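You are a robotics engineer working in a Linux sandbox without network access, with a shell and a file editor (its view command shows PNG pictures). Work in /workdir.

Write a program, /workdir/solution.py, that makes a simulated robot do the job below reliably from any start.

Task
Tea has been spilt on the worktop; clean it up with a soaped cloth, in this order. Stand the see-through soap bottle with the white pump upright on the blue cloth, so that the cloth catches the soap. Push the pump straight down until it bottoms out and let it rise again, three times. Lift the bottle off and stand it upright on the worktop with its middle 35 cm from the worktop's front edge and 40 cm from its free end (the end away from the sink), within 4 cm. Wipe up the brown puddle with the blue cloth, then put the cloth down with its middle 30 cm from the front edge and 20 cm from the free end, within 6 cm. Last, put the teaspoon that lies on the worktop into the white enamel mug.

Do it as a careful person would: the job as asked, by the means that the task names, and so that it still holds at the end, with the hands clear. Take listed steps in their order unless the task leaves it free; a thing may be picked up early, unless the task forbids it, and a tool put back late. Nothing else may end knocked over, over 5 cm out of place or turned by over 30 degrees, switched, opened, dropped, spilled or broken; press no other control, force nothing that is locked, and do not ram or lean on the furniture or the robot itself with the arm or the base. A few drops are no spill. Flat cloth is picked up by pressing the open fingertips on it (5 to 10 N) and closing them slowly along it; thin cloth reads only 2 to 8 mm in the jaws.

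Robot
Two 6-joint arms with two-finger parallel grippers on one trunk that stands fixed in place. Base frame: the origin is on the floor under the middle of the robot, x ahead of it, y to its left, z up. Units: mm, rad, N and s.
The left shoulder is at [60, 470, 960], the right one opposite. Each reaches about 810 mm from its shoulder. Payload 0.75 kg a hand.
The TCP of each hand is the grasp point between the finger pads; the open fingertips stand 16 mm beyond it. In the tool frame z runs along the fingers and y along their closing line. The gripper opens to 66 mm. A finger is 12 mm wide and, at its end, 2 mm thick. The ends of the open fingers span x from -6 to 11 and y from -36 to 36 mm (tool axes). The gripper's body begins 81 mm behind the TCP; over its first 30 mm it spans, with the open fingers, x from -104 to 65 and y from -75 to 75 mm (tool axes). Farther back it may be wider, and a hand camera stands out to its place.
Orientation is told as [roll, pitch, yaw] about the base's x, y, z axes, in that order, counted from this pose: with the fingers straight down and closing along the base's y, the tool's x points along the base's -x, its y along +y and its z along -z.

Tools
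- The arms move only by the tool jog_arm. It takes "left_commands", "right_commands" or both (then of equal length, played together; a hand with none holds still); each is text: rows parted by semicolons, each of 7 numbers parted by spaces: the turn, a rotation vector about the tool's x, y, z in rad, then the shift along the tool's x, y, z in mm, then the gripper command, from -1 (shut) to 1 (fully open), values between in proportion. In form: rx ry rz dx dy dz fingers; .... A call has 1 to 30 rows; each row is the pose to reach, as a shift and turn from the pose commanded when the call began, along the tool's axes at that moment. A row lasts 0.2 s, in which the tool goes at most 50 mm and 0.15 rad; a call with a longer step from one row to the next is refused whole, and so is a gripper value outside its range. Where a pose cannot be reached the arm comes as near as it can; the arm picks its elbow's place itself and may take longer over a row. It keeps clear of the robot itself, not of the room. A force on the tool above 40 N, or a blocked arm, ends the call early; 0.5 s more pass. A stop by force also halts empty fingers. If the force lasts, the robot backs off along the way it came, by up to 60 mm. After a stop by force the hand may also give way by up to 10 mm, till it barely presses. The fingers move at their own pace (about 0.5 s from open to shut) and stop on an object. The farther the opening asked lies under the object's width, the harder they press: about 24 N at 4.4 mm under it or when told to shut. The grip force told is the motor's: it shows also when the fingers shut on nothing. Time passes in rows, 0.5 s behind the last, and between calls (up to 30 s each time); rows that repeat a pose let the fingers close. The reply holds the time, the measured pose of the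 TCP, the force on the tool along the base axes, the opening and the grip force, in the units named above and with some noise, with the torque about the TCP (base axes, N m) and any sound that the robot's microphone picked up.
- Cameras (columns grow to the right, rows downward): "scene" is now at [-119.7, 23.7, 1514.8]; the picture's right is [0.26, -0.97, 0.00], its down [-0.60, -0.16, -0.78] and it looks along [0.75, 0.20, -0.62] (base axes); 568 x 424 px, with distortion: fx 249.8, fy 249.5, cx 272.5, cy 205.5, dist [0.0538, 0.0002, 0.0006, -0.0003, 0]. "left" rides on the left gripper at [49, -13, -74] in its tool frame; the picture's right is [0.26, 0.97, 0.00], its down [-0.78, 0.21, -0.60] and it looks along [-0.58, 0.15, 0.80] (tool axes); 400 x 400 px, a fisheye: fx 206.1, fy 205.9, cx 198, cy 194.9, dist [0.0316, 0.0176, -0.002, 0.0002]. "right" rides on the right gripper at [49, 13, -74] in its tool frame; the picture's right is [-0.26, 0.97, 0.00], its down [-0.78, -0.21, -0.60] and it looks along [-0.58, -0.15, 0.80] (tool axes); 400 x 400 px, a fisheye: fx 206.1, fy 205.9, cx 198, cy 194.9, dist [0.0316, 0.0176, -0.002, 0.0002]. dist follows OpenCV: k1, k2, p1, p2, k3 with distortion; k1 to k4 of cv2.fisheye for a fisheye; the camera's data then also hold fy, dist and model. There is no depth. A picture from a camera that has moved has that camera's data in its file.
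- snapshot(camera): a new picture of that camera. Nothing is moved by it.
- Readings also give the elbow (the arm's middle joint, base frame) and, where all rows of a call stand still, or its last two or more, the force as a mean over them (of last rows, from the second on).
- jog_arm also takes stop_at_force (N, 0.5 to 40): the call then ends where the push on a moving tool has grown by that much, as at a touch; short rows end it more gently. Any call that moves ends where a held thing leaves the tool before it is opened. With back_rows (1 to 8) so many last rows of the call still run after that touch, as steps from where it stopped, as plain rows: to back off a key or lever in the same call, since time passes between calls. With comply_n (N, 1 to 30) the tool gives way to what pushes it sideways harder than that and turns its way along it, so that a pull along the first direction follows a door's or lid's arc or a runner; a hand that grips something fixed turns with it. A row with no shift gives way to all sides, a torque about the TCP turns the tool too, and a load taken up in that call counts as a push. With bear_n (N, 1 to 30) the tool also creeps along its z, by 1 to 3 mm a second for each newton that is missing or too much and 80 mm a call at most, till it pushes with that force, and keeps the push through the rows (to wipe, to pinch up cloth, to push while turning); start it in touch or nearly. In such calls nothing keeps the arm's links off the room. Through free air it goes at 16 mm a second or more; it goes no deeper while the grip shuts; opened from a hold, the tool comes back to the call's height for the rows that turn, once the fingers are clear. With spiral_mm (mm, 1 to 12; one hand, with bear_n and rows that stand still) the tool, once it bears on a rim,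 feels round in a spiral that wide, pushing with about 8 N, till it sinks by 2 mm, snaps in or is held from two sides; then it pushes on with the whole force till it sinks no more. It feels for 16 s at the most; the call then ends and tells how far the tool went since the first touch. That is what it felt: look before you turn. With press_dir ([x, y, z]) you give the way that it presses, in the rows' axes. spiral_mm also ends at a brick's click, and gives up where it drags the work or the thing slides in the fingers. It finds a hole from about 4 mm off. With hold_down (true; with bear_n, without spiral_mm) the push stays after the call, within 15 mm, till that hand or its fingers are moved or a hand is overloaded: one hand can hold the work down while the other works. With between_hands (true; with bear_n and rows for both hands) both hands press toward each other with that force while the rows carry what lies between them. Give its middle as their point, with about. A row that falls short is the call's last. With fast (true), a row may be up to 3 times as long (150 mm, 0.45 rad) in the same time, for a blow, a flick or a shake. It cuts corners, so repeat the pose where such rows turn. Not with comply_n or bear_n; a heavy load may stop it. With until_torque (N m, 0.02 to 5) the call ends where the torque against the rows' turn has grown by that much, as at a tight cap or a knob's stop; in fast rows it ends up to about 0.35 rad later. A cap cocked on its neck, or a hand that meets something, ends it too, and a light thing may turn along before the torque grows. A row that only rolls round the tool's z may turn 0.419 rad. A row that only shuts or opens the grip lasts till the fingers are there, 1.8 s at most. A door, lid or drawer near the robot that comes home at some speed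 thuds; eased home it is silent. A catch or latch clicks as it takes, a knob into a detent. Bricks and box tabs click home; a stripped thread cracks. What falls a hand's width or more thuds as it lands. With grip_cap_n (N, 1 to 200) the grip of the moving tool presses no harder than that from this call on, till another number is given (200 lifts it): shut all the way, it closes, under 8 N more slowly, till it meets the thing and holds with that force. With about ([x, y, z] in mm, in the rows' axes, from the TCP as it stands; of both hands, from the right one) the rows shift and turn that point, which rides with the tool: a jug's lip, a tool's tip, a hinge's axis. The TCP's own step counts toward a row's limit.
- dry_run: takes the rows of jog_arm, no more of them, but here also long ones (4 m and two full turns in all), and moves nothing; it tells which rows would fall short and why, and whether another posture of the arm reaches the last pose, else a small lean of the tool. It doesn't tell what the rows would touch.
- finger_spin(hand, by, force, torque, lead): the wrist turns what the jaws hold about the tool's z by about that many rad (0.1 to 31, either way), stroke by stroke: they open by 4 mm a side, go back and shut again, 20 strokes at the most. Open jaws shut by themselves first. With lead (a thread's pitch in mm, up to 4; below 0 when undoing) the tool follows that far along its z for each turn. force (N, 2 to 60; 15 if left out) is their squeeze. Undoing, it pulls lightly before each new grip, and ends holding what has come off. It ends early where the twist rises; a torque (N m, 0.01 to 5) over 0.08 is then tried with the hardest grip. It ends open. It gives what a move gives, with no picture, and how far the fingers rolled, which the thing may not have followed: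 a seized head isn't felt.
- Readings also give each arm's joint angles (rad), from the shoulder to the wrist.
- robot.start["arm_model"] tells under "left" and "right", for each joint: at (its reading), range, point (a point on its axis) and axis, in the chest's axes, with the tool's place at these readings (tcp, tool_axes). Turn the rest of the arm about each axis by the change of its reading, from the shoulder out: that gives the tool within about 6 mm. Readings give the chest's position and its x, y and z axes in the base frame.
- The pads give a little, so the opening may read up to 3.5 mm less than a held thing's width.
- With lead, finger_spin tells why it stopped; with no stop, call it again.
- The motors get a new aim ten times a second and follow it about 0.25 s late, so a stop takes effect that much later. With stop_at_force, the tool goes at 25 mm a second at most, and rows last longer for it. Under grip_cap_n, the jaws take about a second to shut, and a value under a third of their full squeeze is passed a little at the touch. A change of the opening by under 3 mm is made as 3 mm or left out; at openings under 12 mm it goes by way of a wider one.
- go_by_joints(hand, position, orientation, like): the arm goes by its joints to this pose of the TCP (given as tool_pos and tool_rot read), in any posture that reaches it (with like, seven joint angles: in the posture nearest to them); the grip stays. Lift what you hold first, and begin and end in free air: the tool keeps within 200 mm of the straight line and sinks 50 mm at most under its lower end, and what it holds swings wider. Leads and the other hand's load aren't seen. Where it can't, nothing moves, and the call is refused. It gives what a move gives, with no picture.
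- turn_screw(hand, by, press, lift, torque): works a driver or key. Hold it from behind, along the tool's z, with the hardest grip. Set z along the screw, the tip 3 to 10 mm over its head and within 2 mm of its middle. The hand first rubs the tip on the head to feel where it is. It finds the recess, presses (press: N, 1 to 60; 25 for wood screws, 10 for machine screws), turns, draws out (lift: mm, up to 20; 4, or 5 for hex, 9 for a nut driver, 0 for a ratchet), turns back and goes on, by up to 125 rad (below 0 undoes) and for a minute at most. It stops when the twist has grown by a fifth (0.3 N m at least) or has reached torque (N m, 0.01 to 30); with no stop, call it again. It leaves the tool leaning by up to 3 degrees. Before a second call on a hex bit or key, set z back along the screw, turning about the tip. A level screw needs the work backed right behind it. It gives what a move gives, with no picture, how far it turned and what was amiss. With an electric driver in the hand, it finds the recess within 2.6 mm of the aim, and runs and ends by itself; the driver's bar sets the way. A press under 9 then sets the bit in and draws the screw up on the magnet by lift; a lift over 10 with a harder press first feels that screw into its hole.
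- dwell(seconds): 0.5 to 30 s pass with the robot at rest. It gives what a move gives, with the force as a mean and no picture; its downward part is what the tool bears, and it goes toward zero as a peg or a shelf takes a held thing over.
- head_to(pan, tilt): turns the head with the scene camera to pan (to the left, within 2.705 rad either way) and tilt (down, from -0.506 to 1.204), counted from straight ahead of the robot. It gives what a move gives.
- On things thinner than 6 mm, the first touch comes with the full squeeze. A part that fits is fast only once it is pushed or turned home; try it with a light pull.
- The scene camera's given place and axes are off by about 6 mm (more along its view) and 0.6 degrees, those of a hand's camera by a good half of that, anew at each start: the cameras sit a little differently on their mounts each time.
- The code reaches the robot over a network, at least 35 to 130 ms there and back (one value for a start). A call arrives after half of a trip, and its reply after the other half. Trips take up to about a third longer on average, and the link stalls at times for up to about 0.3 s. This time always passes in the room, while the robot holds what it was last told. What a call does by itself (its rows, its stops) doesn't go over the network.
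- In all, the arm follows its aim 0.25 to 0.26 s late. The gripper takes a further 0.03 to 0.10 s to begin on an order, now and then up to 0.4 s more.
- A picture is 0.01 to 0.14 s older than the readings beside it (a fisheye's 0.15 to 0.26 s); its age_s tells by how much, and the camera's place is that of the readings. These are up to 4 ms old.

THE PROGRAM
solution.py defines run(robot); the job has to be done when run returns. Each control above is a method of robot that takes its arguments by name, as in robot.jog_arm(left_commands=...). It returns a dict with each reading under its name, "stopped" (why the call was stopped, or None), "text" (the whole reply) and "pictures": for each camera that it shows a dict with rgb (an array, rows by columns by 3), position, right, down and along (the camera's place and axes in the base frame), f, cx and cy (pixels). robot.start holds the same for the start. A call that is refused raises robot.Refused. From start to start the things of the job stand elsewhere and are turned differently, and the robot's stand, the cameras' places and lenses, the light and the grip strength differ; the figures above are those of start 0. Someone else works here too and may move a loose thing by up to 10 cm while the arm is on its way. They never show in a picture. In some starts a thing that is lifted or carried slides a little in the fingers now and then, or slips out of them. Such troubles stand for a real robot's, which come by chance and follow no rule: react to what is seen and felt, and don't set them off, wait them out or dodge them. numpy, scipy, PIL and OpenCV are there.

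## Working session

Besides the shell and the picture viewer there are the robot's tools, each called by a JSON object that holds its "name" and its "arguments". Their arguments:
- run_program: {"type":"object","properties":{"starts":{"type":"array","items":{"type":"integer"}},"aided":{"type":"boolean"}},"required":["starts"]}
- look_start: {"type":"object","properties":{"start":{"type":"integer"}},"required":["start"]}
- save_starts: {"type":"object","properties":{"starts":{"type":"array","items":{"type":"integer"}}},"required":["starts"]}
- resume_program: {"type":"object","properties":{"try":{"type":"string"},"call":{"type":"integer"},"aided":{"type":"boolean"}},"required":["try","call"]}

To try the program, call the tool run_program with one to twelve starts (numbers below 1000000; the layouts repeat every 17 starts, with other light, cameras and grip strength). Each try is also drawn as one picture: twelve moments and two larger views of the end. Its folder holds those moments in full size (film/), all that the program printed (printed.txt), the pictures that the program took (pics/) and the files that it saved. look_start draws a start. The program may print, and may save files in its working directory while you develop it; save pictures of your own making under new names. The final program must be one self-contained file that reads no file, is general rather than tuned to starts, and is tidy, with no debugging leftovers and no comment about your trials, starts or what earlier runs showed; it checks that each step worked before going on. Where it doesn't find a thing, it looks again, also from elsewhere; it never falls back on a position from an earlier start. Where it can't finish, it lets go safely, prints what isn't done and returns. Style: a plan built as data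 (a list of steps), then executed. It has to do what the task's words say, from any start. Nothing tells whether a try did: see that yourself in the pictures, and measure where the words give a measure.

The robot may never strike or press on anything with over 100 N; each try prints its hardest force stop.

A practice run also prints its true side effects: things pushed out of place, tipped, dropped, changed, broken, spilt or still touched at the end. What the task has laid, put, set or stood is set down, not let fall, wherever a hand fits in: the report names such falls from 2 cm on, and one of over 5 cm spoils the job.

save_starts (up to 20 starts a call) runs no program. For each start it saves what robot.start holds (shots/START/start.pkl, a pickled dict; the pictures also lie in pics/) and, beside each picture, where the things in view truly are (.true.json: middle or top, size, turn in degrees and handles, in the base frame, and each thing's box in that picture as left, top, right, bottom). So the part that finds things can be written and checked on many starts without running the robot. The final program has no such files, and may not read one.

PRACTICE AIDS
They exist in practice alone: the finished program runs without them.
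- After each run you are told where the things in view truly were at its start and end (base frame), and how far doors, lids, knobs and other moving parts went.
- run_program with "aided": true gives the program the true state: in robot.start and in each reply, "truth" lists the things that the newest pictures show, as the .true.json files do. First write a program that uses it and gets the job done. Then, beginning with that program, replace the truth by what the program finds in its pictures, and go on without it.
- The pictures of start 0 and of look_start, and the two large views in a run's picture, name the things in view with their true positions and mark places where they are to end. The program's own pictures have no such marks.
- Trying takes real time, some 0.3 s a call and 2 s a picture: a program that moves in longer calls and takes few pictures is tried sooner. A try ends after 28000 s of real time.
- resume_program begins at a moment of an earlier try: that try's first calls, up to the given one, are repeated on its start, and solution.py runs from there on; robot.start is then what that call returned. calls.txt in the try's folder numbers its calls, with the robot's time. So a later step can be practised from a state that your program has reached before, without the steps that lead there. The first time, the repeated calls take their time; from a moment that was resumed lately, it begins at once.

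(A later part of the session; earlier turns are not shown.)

View /workdir/dev/m0.png

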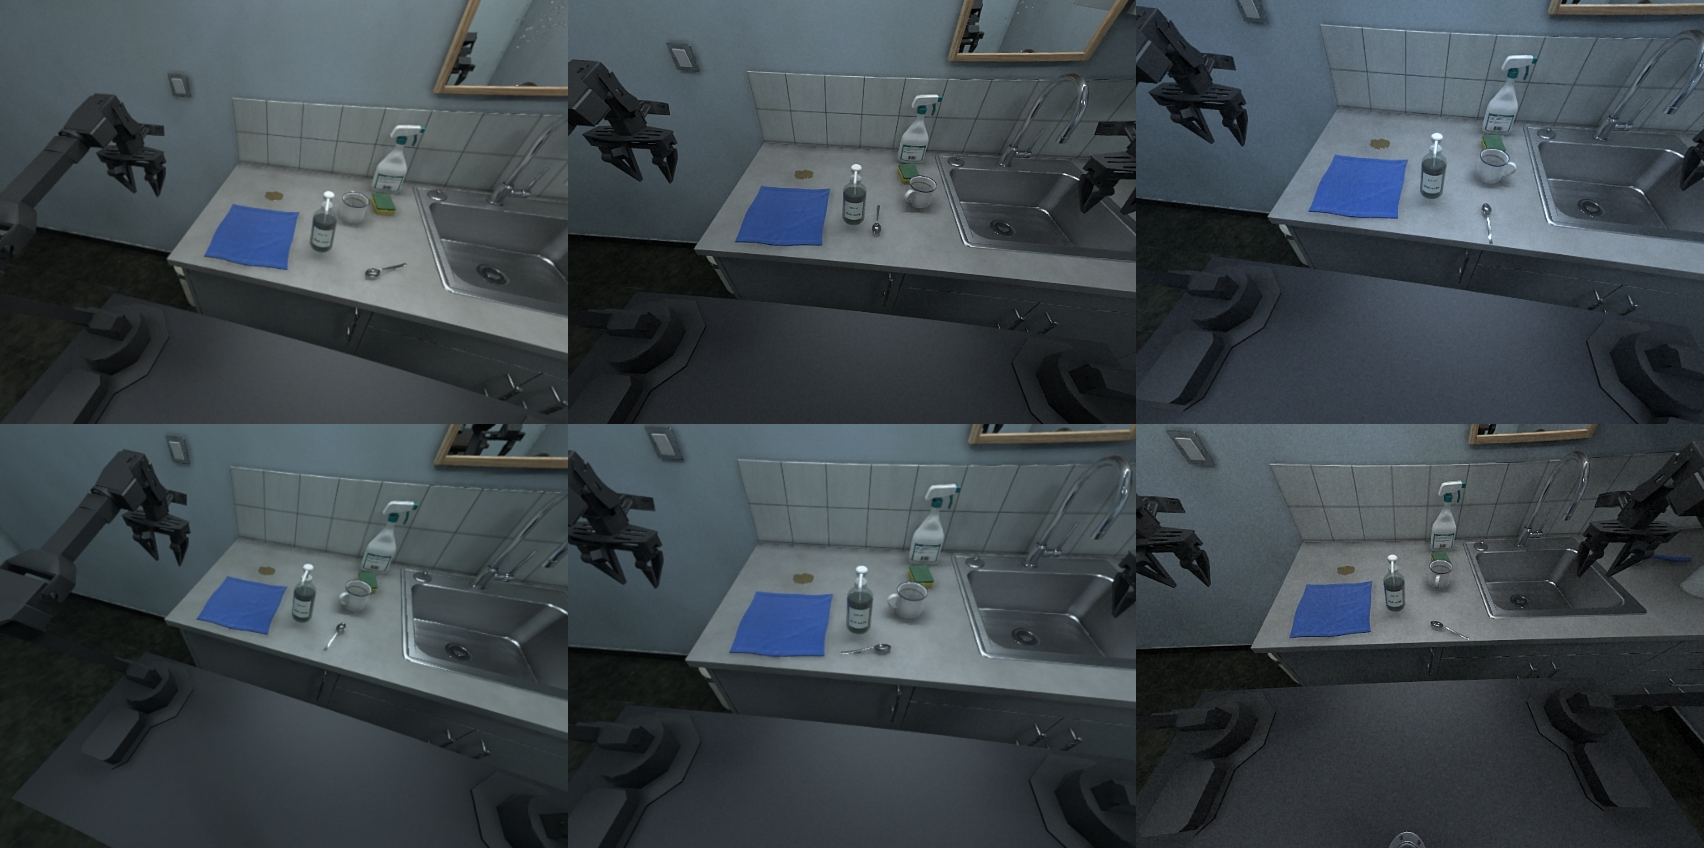

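View /workdir/dev/m6.png

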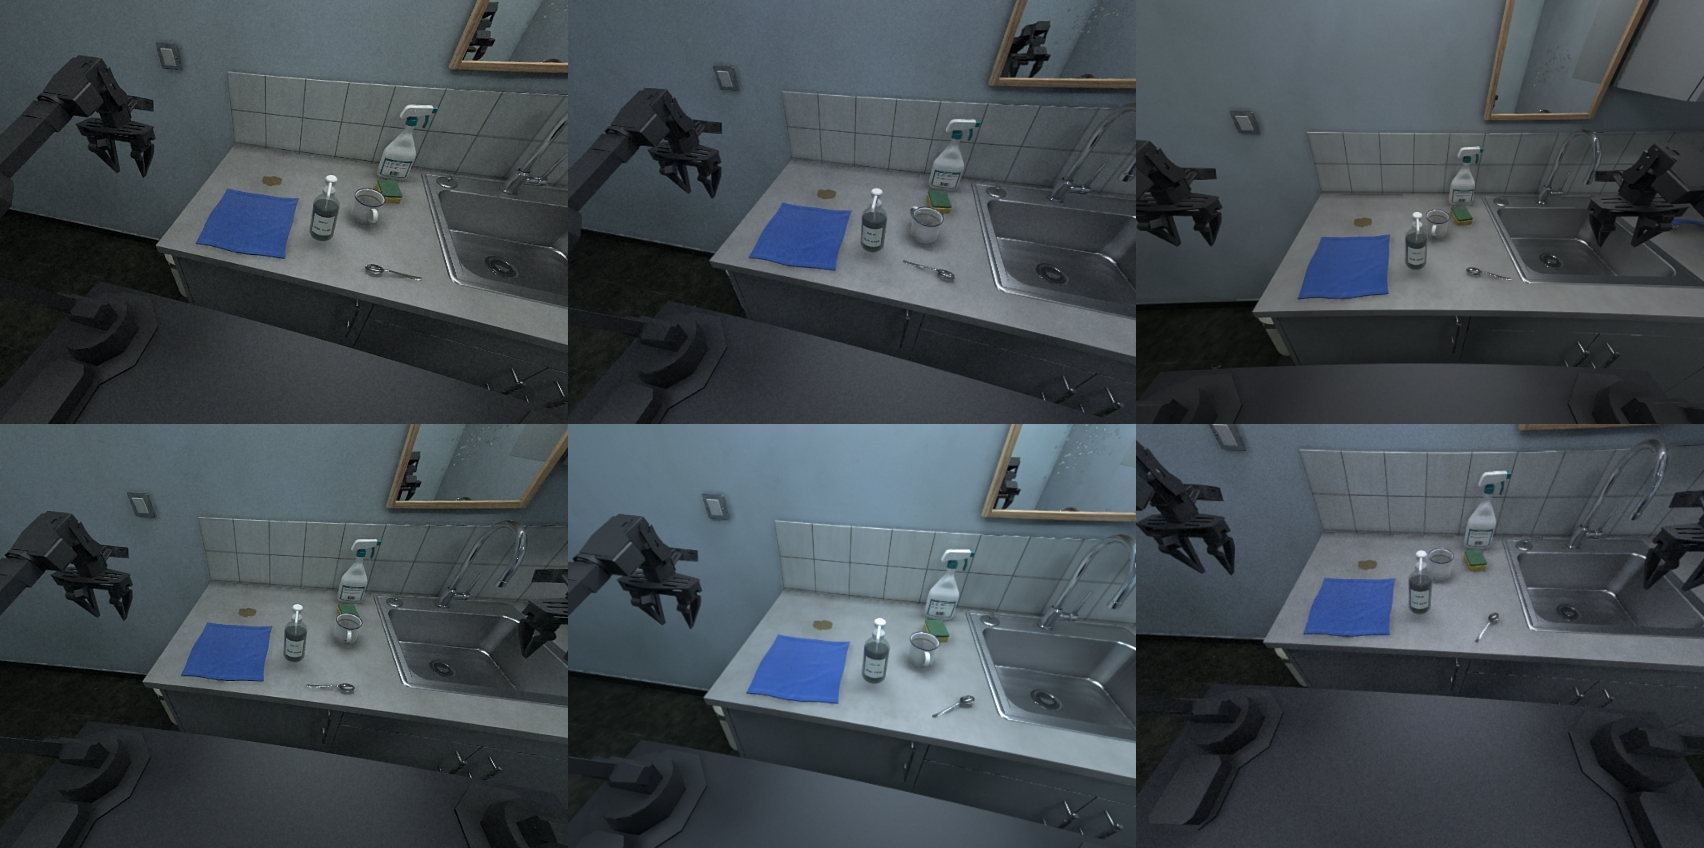

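View /workdir/dev/m12.png

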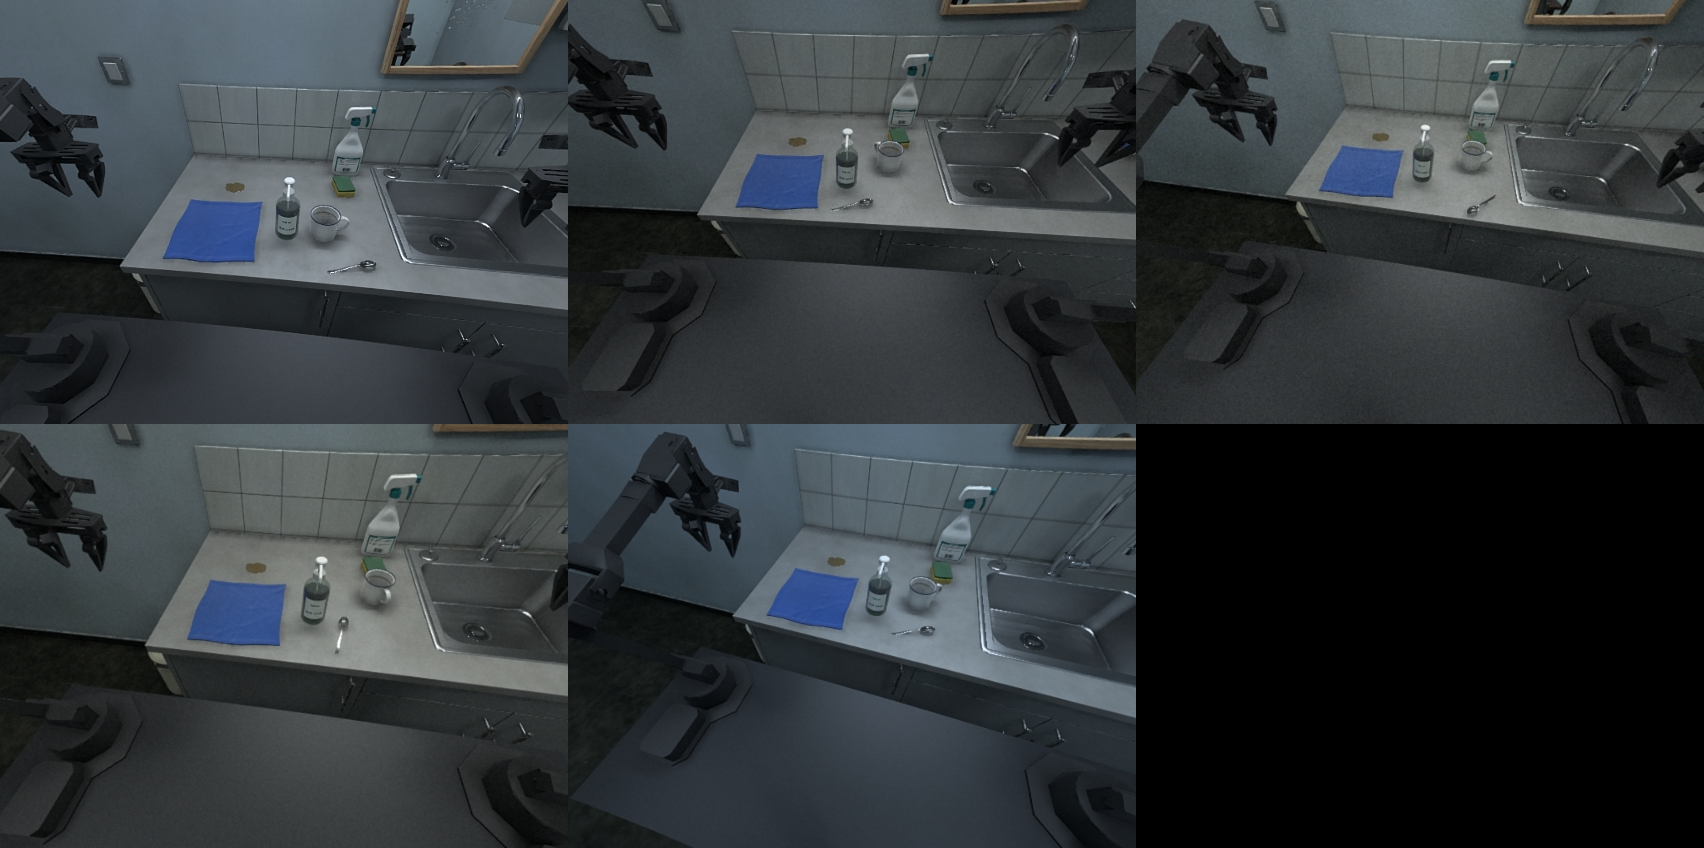

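```bash
cd /workdir; python3 -c "
from PIL import Image
im=Image.open('shots/10/pics/000_scene.png').crop((130,160,460,320)); im.resize((330*5,160*5),Image.BICUBIC).save('dev/z.png')
im=Image.open('shots/4/pics/000_scene.png').crop((250,120,400,250)); im.resize((150*8,130*8),Image.BICUBIC).save('dev/z2.png')
W=Image.new('RGB',(1600,800))
for j,(i,c) in enumerate([(8,'right'),(3,'left')]):
    W.paste(Image.open(f'shots/{i}/pics/000_{c}.png').resize((800,800),Image.BICUBIC),(j*800,0))
W.save('dev/z3.png')
"
```

```text
(no output)
```

View /workdir/dev/z.png

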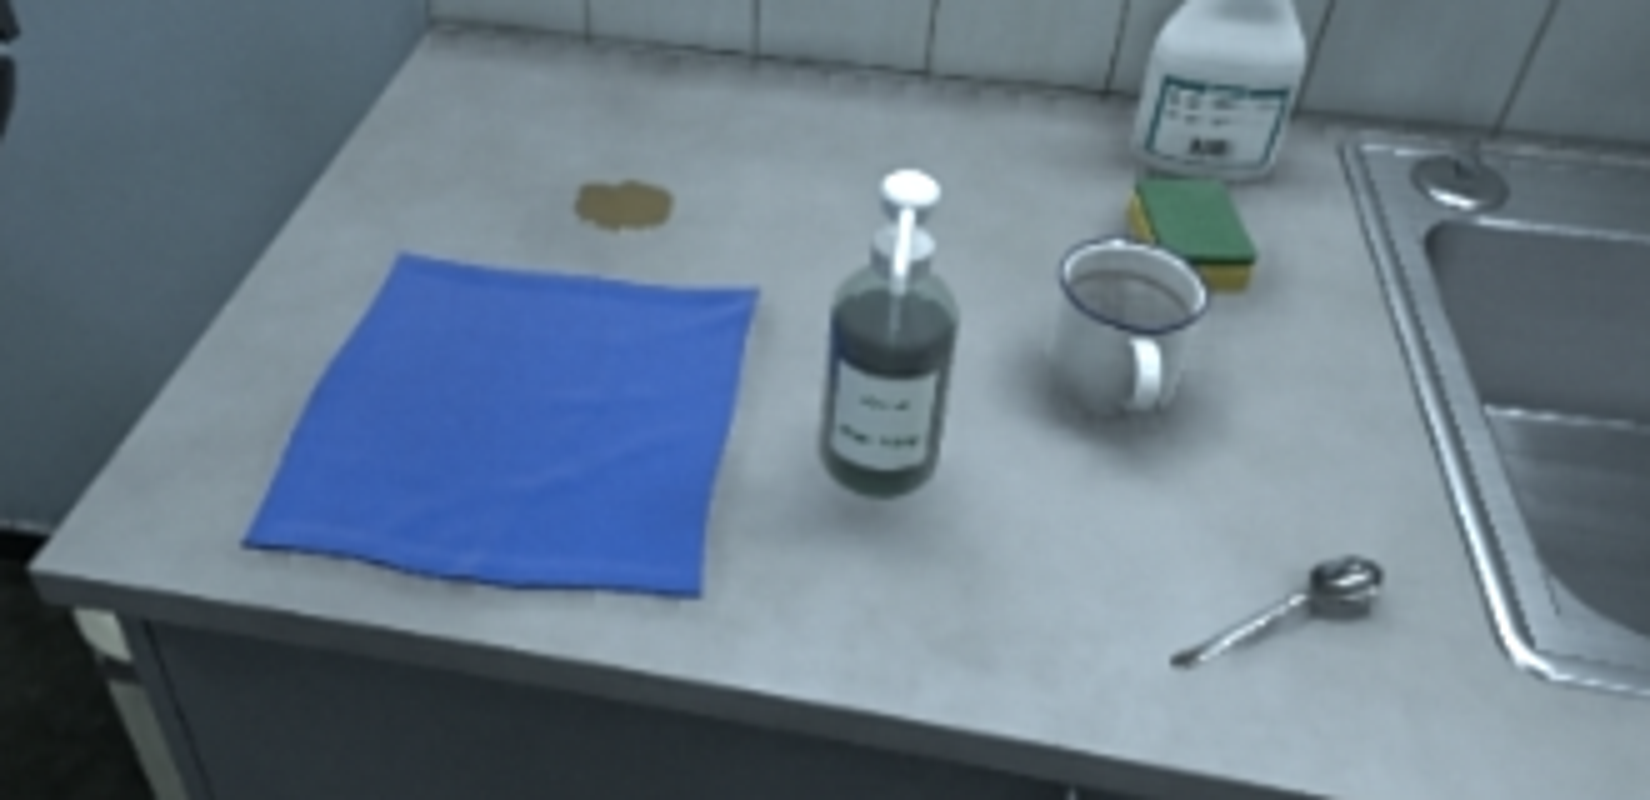

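View /workdir/dev/z2.png

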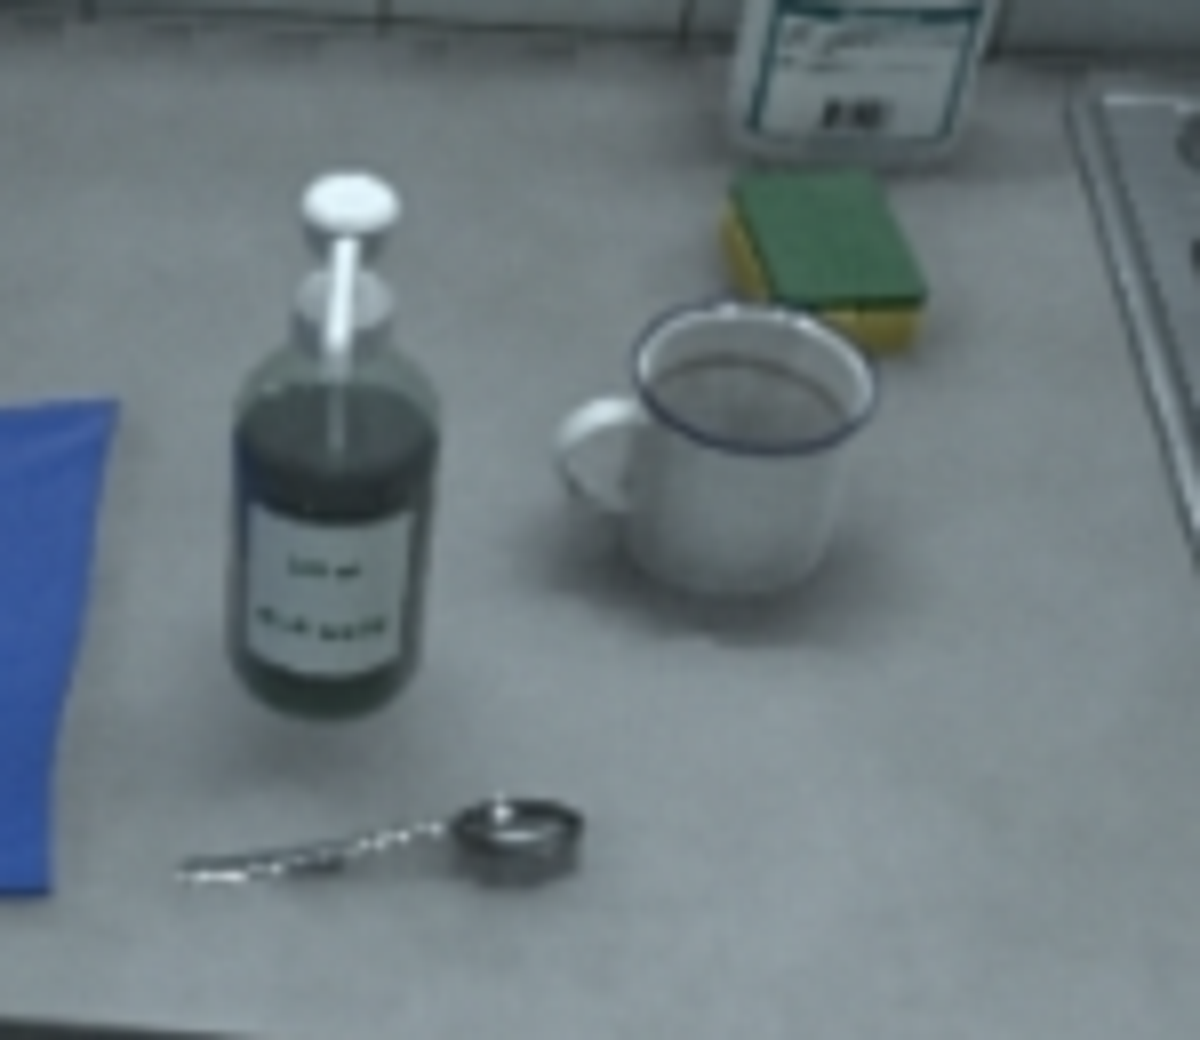

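View /workdir/dev/z3.png

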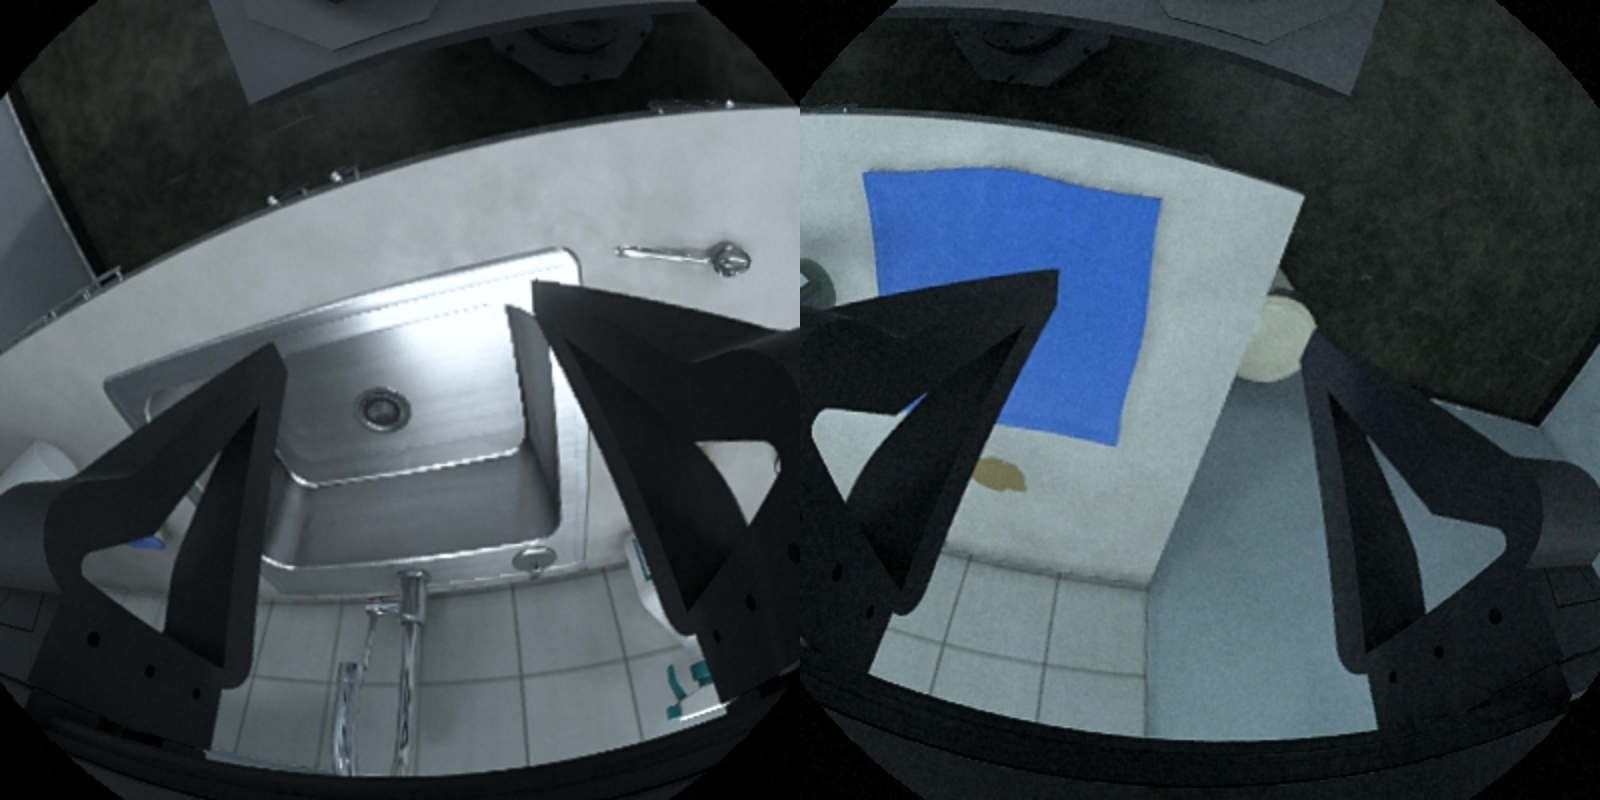

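```bash
cd /workdir; cat > dev/lib.py <<'E'
import numpy as np, cv2, pickle, time
from scipy.spatial.transform import Rotation as Rot
R0=np.diag([-1.,1.,-1.])
def rot_of(rpy): return Rot.from_euler('xyz',rpy).as_matrix()@R0
def rpy_of(R): return Rot.from_matrix(R@R0).as_euler('xyz')
def rv(v): return Rot.from_rotvec(v).as_matrix()
def logR(R): return Rot.from_matrix(R).as_rotvec()
def unit(v): v=np.asarray(v,float); return v/np.linalg.norm(v)
def aim(head,lean,roll=0.):
    "fingers lean from straight down toward heading; roll about the fingers (deg)"
    h,l,r=np.radians([head,lean,roll])
    return rv([0,0,h])@rv([0,-l,0])@R0@rv([0,0,r])
class Kin:
    def __init__(s,start,hand):
        m=start['arm_model'][hand]; k=[0,1,3,4,5,6]; s.k=k
        c=np.array(start['chest position']); 
        s.at=np.array(m['at'])[k]; s.rng=np.array(m['range'])[k]
        s.pt=np.array(m['point'])[k]+c; s.ax=np.array([unit(a) for a in np.array(m['axis'])[k]])
        s.tcp=np.array(m['tcp'])+c; s.R=Rot.from_matrix(np.array(m['tool_axes']).T).as_matrix()
    def fk(s,q,full=False):
        R=np.eye(3); t=np.zeros(3); P=[];A=[]
        for i in range(6):
            P.append(R@s.pt[i]+t); A.append(R@s.ax[i])
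            Ri=cv2.Rodrigues(s.ax[i]*(q[i]-s.at[i]))[0]
            t=t+R@(s.pt[i]-Ri@s.pt[i]); R=R@Ri
        p=R@s.tcp+t; Rt=R@s.R
        return (p,Rt,np.array(P),np.array(A)) if full else (p,Rt)
    def ik(s,p,R,q,n=60):
        q=np.array(q,float)
        for _ in range(n):
            pp,RR,P,A=s.fk(q,True)
            e=np.r_[p-pp,200*logR(R@RR.T)]
            if np.linalg.norm(e)<.05: break
            J=np.vstack([np.cross(A,pp-P).T,200*A.T])
            dq=np.linalg.solve(J.T@J+25*np.eye(6),J.T@e)
            dq*=min(1,.3/np.abs(dq).max())
            q=np.clip(q+dq,s.rng[:,0],s.rng[:,1])
        return q,np.linalg.norm(e)
def cam_R(c): return np.array([c['right'],c['down'],c['along']],float).T
def project(c,P):
    X=(np.asarray(P,float).reshape(-1,3)-c['position'])@cam_R(c)
    d=c['dist']
    if c['model']=='fisheye':
        r=np.hypot(X[:,0],X[:,1])+1e-9; th=np.arctan2(r,X[:,2]); t2=th*th
        k=th*(1+t2*(d[0]+t2*(d[1]+t2*(d[2]+t2*d[3]))))/r
        x,y=X[:,0]*k,X[:,1]*k
    else:
        a,b=X[:,0]/X[:,2],X[:,1]/X[:,2]; r2=a*a+b*b; k=1+r2*(d[0]+r2*(d[1]+r2*d[4]))
        x=a*k+2*d[2]*a*b+d[3]*(r2+2*a*a); y=b*k+d[2]*(r2+2*b*b)+2*d[3]*a*b
    return np.c_[x*c['f']+c['cx'],y*c['fy']+c['cy']].reshape(np.shape(P)[:-1]+(2,))
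def rays(c,uv):
    u=np.asarray(uv,float).reshape(-1,2); x=(u[:,0]-c['cx'])/c['f']; y=(u[:,1]-c['cy'])/c['fy']; d=c['dist']
    if c['model']=='fisheye':
        r=np.hypot(x,y)+1e-9; th=r.copy()
        for _ in range(12):
            t2=th*th; th=r/(1+t2*(d[0]+t2*(d[1]+t2*(d[2]+t2*d[3]))))
        D=np.c_[x/r*np.sin(th),y/r*np.sin(th),np.cos(th)]
    else:
        a,b=x.copy(),y.copy()
        for _ in range(12):
            r2=a*a+b*b; k=1+r2*(d[0]+r2*(d[1]+r2*d[4]))
            a,b=(x-2*d[2]*a*b-d[3]*(r2+2*a*a))/k,(y-d[2]*(r2+2*b*b)-2*d[3]*a*b)/k
        D=np.c_[a,b,np.ones_like(a)]; D/=np.linalg.norm(D,axis=1)[:,None]
    return (D@cam_R(c).T).reshape(np.shape(uv)[:-1]+(3,))
def on_plane(c,uv,z):
    D=rays(c,uv); p=np.asarray(c['position'],float)
    return p+D*((z-p[2])/D[...,2:])
def topview(c,z,x0,x1,y0,y1,s=2.):
    "rows: x from x1 down to x0, cols: y from y1 to y0"
    X,Y=np.meshgrid(np.arange(x1,x0,-s),np.arange(y1,y0,-s),indexing='ij')
    uv=project(c,np.dstack([X,Y,np.full_like(X,z)])).astype(np.float32)
    return cv2.remap(np.ascontiguousarray(c['rgb']),uv[...,0],uv[...,1],cv2.INTER_CUBIC)
E
cat > dev/t1.py <<'E'
from lib import *
from PIL import Image
np.set_printoptions(precision=2,suppress=True,linewidth=150)
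s=pickle.load(open('../shots/0/start.pkl','rb'))
K=Kin(s,'left')
def tr(name,p):
  p=np.array(p,float); h=np.degrees(np.arctan2(p[1]-470,p[0]-60))
  for l in (0,15,30,45,60,75,90):
    q,e=K.ik(p,aim(h,l),K.at); print(name,int(h),l,q,round(e,1))
tr('bottle',[450,20,1066]);tr('oncloth',[446,241,1066]);tr('pump',[446,241,1140]);tr('goal',[630,70,1076]);tr('goal8',[630,20,1076]);tr('puddle',[680,270,926])
ims=[]
for i in (0,3,8,14):
  s=pickle.load(open(f'../shots/{i}/start.pkl','rb'))
  a=topview(s['pictures']['scene'],910,200,950,-400,650); b=topview(s['pictures']['left'],910,200,950,-400,650); c=topview(s['pictures']['right'],910,200,950,-400,650)
  r=np.hstack([a,b,c]); 
  for x in (280,): r[int((950-x)/2),::4]=(255,0,0)
  ims.append(r)
Image.fromarray(np.vstack(ims[:3])).save('z.png')
E
cd dev; python3 t1.py
```

```text
bottle -49 0 [ 0.86  0.83  0.33 -0.    1.96 -0.  ] 62.2
bottle -49 15 [ 0.86  0.76  0.42 -0.    1.69 -0.  ] 14.1
bottle -49 30 [ 0.86  0.51  0.9  -0.    1.21 -0.  ] 0.0
bottle -49 45 [ 0.86  0.33  1.29 -0.    0.73 -0.  ] 0.0
bottle -49 60 [ 0.86  0.25  1.56 -0.    0.29 -0.  ] 0.0
bottle -49 75 [ 0.86  0.23  1.75 -0.   -0.15  0.  ] 0.0
bottle -49 90 [ 0.86  0.3   1.85  0.   -0.58 -0.  ] 0.0
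oncloth -30 0 [ 0.54  0.32  1.11 -0.    1.71 -0.  ] 0.0
oncloth -30 15 [ 0.54  0.13  1.41 -0.    1.34 -0.  ] 0.0
oncloth -30 30 [ 0.54 -0.03  1.68 -0.    0.97 -0.  ] 0.0
oncloth -30 45 [ 0.54 -0.15  1.92 -0.    0.59 -0.  ] 0.0
oncloth -30 60 [ 0.54 -0.22  2.13 -0.    0.18  0.  ] 0.0
oncloth -30 75 [ 0.54 -0.21  2.3   0.   -0.25 -0.  ] 0.0
oncloth -30 90 [ 0.54 -0.12  2.41 -0.   -0.72 -0.  ] 0.0
pump -30 0 [ 0.54  0.43  0.68 -0.    2.03 -0.  ] 0.0
pump -30 15 [ 0.54  0.17  1.1  -0.    1.61 -0.  ] 0.0
pump -30 30 [ 0.54 -0.02  1.42 -0.    1.22 -0.  ] 0.0
pump -30 45 [ 0.54 -0.17  1.69 -0.    0.84 -0.  ] 0.0
pump -30 60 [ 0.54 -0.27  1.93 -0.    0.44 -0.  ] 0.0
pump -30 75 [ 0.54 -0.31  2.13 -0.02  0.02  0.02] 0.0
pump -30 90 [ 0.54 -0.27  2.27 -0.   -0.43 -0.  ] 0.0
goal -35 0 [0.61 1.02 0.04 0.   2.04 0.01] 152.5
goal -35 15 [ 0.61  0.98  0.08 -0.    1.78  0.  ] 104.9
goal -35 30 [ 0.61  0.96  0.13 -0.    1.51 -0.  ] 55.9
goal -35 45 [ 0.61  0.88  0.33 -0.    1.15 -0.  ] 9.8
goal -35 60 [ 0.61  0.62  0.92 -0.    0.55 -0.  ] 0.0
goal -35 75 [ 0.61  0.55  1.2  -0.    0.08  0.  ] 0.0
goal -35 90 [ 0.61  0.58  1.34 -0.   -0.35 -0.  ] 0.0
goal8 -38 0 [0.67 1.02 0.05 0.   2.02 0.02] 179.2
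goal8 -38 15 [ 0.67  0.99  0.09 -0.    1.76  0.01] 130.8
goal8 -38 30 [ 0.67  0.97  0.14 -0.    1.47 -0.  ] 80.6
goal8 -38 45 [ 0.67  0.89  0.33 -0.    1.12 -0.  ] 33.3
goal8 -38 60 [ 0.67  0.81  0.59 -0.    0.7  -0.  ] 0.0
goal8 -38 75 [ 0.67  0.68  0.99 -0.    0.17 -0.  ] 0.0
goal8 -38 90 [ 0.67  0.69  1.14 -0.   -0.26 -0.  ] 0.0
puddle -17 0 [ 0.31  1.13  0.19 -0.    1.75 -0.  ] 56.9
puddle -17 15 [ 0.31  1.05  0.34 -0.    1.49 -0.  ] 15.5
puddle -17 30 [ 0.31  0.78  0.9  -0.    0.94 -0.  ] 0.0
puddle -17 45 [ 0.31  0.64  1.26  0.    0.45 -0.  ] 0.0
puddle -17 60 [ 0.31  0.6   1.49 -0.05  0.01  0.05] 0.0
puddle -17 75 [ 0.31  0.63  1.62 -0.   -0.42 -0.  ] 0.0
puddle -17 90 [ 0.31  0.73  1.65 -0.   -0.81 -0.  ] 0.0
```

View /workdir/dev/z.png

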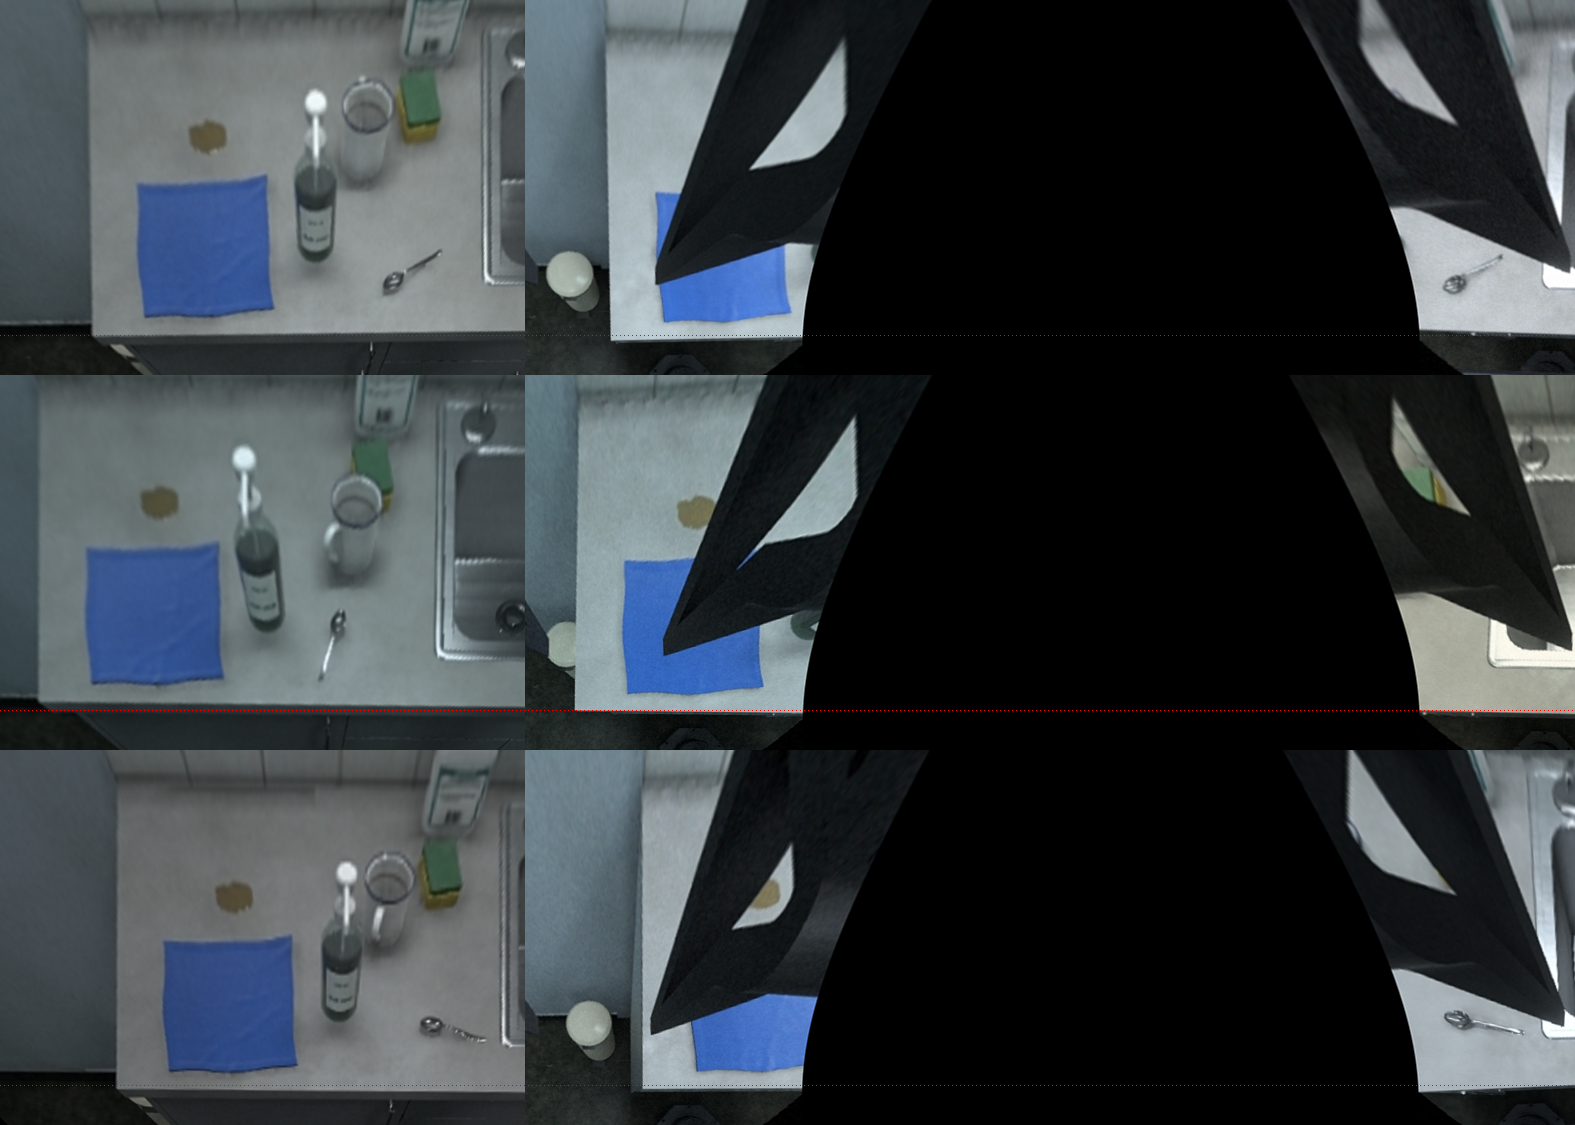

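```bash
cd /workdir; cat > dev/mot.py <<'E'
np.set_printoptions(precision=3,suppress=True,linewidth=170)
LOG=[]
class Arm:
    def __init__(s,robot,hand):
        s.r=robot; s.h=hand; s.K=Kin(robot.start,hand); s.take(robot.start); s.cp=s.p.copy(); s.cR=s.R.copy(); s.g=max(-1,min(1,s.w/33-1))
    def take(s,o):
        h=s.h; s.o=o
        s.p=np.array(o[h+'_tool_pos']); s.R=rot_of(o[h+'_tool_rot']); s.q=np.array(o[h+'_joint angles'])[s.K.k]
        s.F=np.array(o[h+'_wrist_force']); s.w=o[h+'_width']
    def rows(s,poses,**kw):
        txt='; '.join(' '.join('%.4f'%v for v in (*logR(s.cR.T@R),*(s.cR.T@(p-s.cp)),g)) for p,R,g in poses)
        o=s.r.jog_arm(**{s.h+'_commands':txt},**kw); s.take(o)
        s.cp,s.cR,s.g=poses[-1]
        print(s.h,'t',o['t'],'cmd',s.cp,'err',s.p-s.cp,'rot',np.degrees(logR(s.R@s.cR.T)),'q',s.q,'F',s.F,'w',s.w,o[s.h+'_grip_force'],o['stopped'],list(o.get('pictures',{})))
        if o['stopped']: print(o['text']); s.cp=s.p.copy(); s.cR=s.R.copy()
        return o
    def move(s,p=None,R=None,g=None,v=30,w=.12,hold=0,**kw):
        p=s.cp if p is None else np.array(p,float); R=s.cR if R is None else R; g=s.g if g is None else g
        p0,Ra=s.cp.copy(),s.cR.copy(); d=logR(Ra.T@R)
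        n=max(1,int(np.ceil(max(np.linalg.norm(p-p0)/v,np.linalg.norm(d)/w))))
        P=[(p0+(p-p0)*i/n,Ra@rv(d*i/n),g) for i in range(1,n+1)]+[(p,R,g)]*hold
        for k in range(0,len(P),30):
            o=s.rows(P[k:k+30],**kw)
            if o['stopped']: break
        return o
def snap(robot,cam,tag,arm=None):
    o=robot.snapshot(camera=cam); c=o['pictures'][cam]
    LOG.append(dict(tag=tag,cam=cam,pic=c,truth=o.get('truth'),read={k:v for k,v in (arm.o if arm else o).items() if k not in('pictures','truth')}))
    return c
def dump(): pickle.dump(LOG,open('log.pkl','wb'))
E
cat > dev/e1.py <<'E'
def run(robot):
    L=Arm(robot,'left')
    o=robot.head_to(pan=0.15,tilt=0.78); print(o['text']); print(list(o))
    c=snap(robot,'scene','s0')
    b=np.array([450,20,1066.])
    o=L.move([330,330,1160],aim(-35,30)); print(o['text'])
    for lean,roll in ((60,0),(75,0),(60,170),(75,170)):
        R=aim(-49,lean,roll)
        L.move(b-R[:,2]*130,R); snap(robot,'left',f'far{lean}_{roll}',L)
        L.move(b-R[:,2]*70,R); snap(robot,'left',f'near{lean}_{roll}',L); snap(robot,'scene',f'near{lean}_{roll}',L)
        L.move(b-R[:,2]*130,R)
    o=robot.snapshot(camera='left'); print(o['text'], list(o))
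    print(robot.dry_run(left_commands='0 0 0 0 0 400 1'))
    dump()
E
cat > dev/mk.sh <<'E'
#!/bin/bash
cd /workdir; cat dev/lib.py dev/mot.py dev/$1.py > solution.py
E
chmod +x dev/mk.sh; dev/mk.sh e1
```

```text
(no output)
```

{"name": "run_program", "arguments": {"starts": [0], "aided": true}}

```text
start 0: the program ran to its end; ended at 22 s after 29 calls; force stops 0; side effects: none; picture: runs/002_start0/film.png
truly, at the start (base frame, mm): soap pump bottle middle [450.0, 20.0, 991.0], turned 90.0 degrees; microfibre cloth middle [446.0, 241.0, 913.0], its own corners [[589.0, 115.0, 913.0], [575.0, 374.0, 913.0], [312.0, 363.0, 913.0], [327.0, 104.0, 914.0]], 100% lying open; soap pump middle [441.0, 20.0, 1104.0], slid to -0.0 (shut 0.0, open 13.0); left sink unit worktop top [588.0, 93.0, 910.0], turned -90.0 degrees; teaspoon middle [398.0, -171.0, 917.0], turned 123.0 degrees; enamel mug middle [631.0, -70.0, 950.0], turned 7.0 degrees
truly, at the end (base frame, mm): soap pump bottle middle [450.0, 20.0, 991.0], turned 90.0 degrees; microfibre cloth middle [446.0, 241.0, 913.0], its own corners [[589.0, 115.0, 913.0], [575.0, 374.0, 913.0], [312.0, 363.0, 913.0], [327.0, 104.0, 914.0]], 100% lying open; soap pump middle [441.0, 20.0, 1104.0], slid to -0.0 (shut 0.0, open 13.0); left sink unit worktop top [588.0, 93.0, 910.0], turned -90.0 degrees; teaspoon middle [398.0, -171.0, 917.0], turned 123.0 degrees; enamel mug middle [631.0, -70.0, 950.0], turned 7.0 degrees; soap pump collar middle [450.0, 20.0, 997.0], turned 90.0 degrees
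truly, parts that move: soap pump slides from 0 (shut) to 13 (open) mm: -0 at the start, -0 to -0 on the way, -0 at the end
  1.751 -3.056 -0.34   0.141] F [-8.8  9.2 -3.1] w 65.9 0.0 None []
left t 18.8 cmd [ 376.139  104.968 1131.   ] err [  4.461  -3.368 -11.   ] rot [-1.107  3.308  0.603] q [ 0.841 -0.129  1.838 -3.056 -0.408  0.141] F [  8.7 -11.2   3.1] w 65.9 0.2 None []
left t 19.9 cmd [ 367.618  114.769 1099.646] err [  1.682  -2.469 -11.346] rot [-0.66   3.381  1.183] q [ 0.864 -0.175  2.155 -3.039  0.12   0.129] F [  9.4 -12.2   1. ] w 65.9 0.0 None []
left t 21.0 cmd [ 405.641   71.03  1084.117] err [-4.741  3.17  -4.017] rot [-1.37   2.806  0.984] q [ 0.864 -0.005  2.009 -3.065  0.159  0.155] F [-8.4  9.7 -0.6] w 65.9 0.0 None []
left t 22.0 cmd [ 367.618  114.769 1099.646] err [ 2.782 -3.869 -9.446] rot [-1.167  2.946  1.072] q [ 0.864 -0.169  2.154 -3.049  0.134  0.14 ] F [  8.9 -10.2  -1.2] w 65.9 0.0 None []
taken ['stopped', 'text', 'taken', 'truth', 'pictures']
{'stopped': None, 'text': 'left hand would fall short: row 1 (row 1: joint 4 at its end (1 is at the shoulder); short by 80.0 mm and 0.017 rad; no clear posture reaches the last pose from here)', 'left hand would fall short': 'row 1 (row 1: joint 4 at its end (1 is at the shoulder); short by 80.0 mm and 0.017 rad; no clear posture reaches the last pose from here)', 'truth': [{'name': 'soap pump bottle', 'centre': [450.0, 20.0, 991.0], 'size': [72.0, 71.0, 162.0], 'yaw': 90.0, 'tilt': 0, 'foot_top_z': [910.0, 1072.0]}, {'name': 'microfibre cloth', 'centre': [446.0, 241.0, 913.0], 'corners': [[312.0, 363.0, 913.0], [327.0, 104.0, 914.0], [589.0, 115.0, 913.0], [575.0, 374.0, 913.0]], 'top_z': 915.0, 'own_corners': [[589.0, 115.0, 913.0], [575.0, 374.0, 913.0], [312.0, 363.0, 913.0], [327.0, 104.0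, 914.0]], 'lies_open': 1.0}, {'name': 'soap pump', 'centre': [441.0, 20.0, 1104.0], 'handles': [[450.0, 20.0, 1114.0]], 'moves': 'slides', 'axis': [0.0, 0.0, -1.0], 'now': -0.0, 'shut_open': [0.0, 13.0]}, {'name': 'left sink unit worktop', 'top': [588.0, 93.0, 910.0], 'size': [747.0, 596.0], 'yaw': -90.0}, {'name': 'teaspoon', 'centre': [398.0, -171.0, 917.0], 'size': [140.0, 29.0, 14.0], 'yaw': 123.0, 'tilt': 0, 'foot_top_z': [910.0, 924.0], 'handles': [[409.0, -187.0, 917.0]]}, {'name': 'enamel mug', 'centre': [631.0, -70.0, 950.0], 'size': [118.0, 86.0, 80.0], 'yaw': 7.0, 'tilt': 0, 'foot_top_z': [910.0, 990.0], 'handles': [[687.0, -63.0, 961.0]]}, {'name': 'soap pump collar', 'centre': [450.0, 20.0, 997.0], 'size': [32.0, 32.0, 160.0], 'yaw': 90.0, 'tilt': 0, 'foot_top_z': [917.0, 1077.0]}], 'pictures': {}}
```

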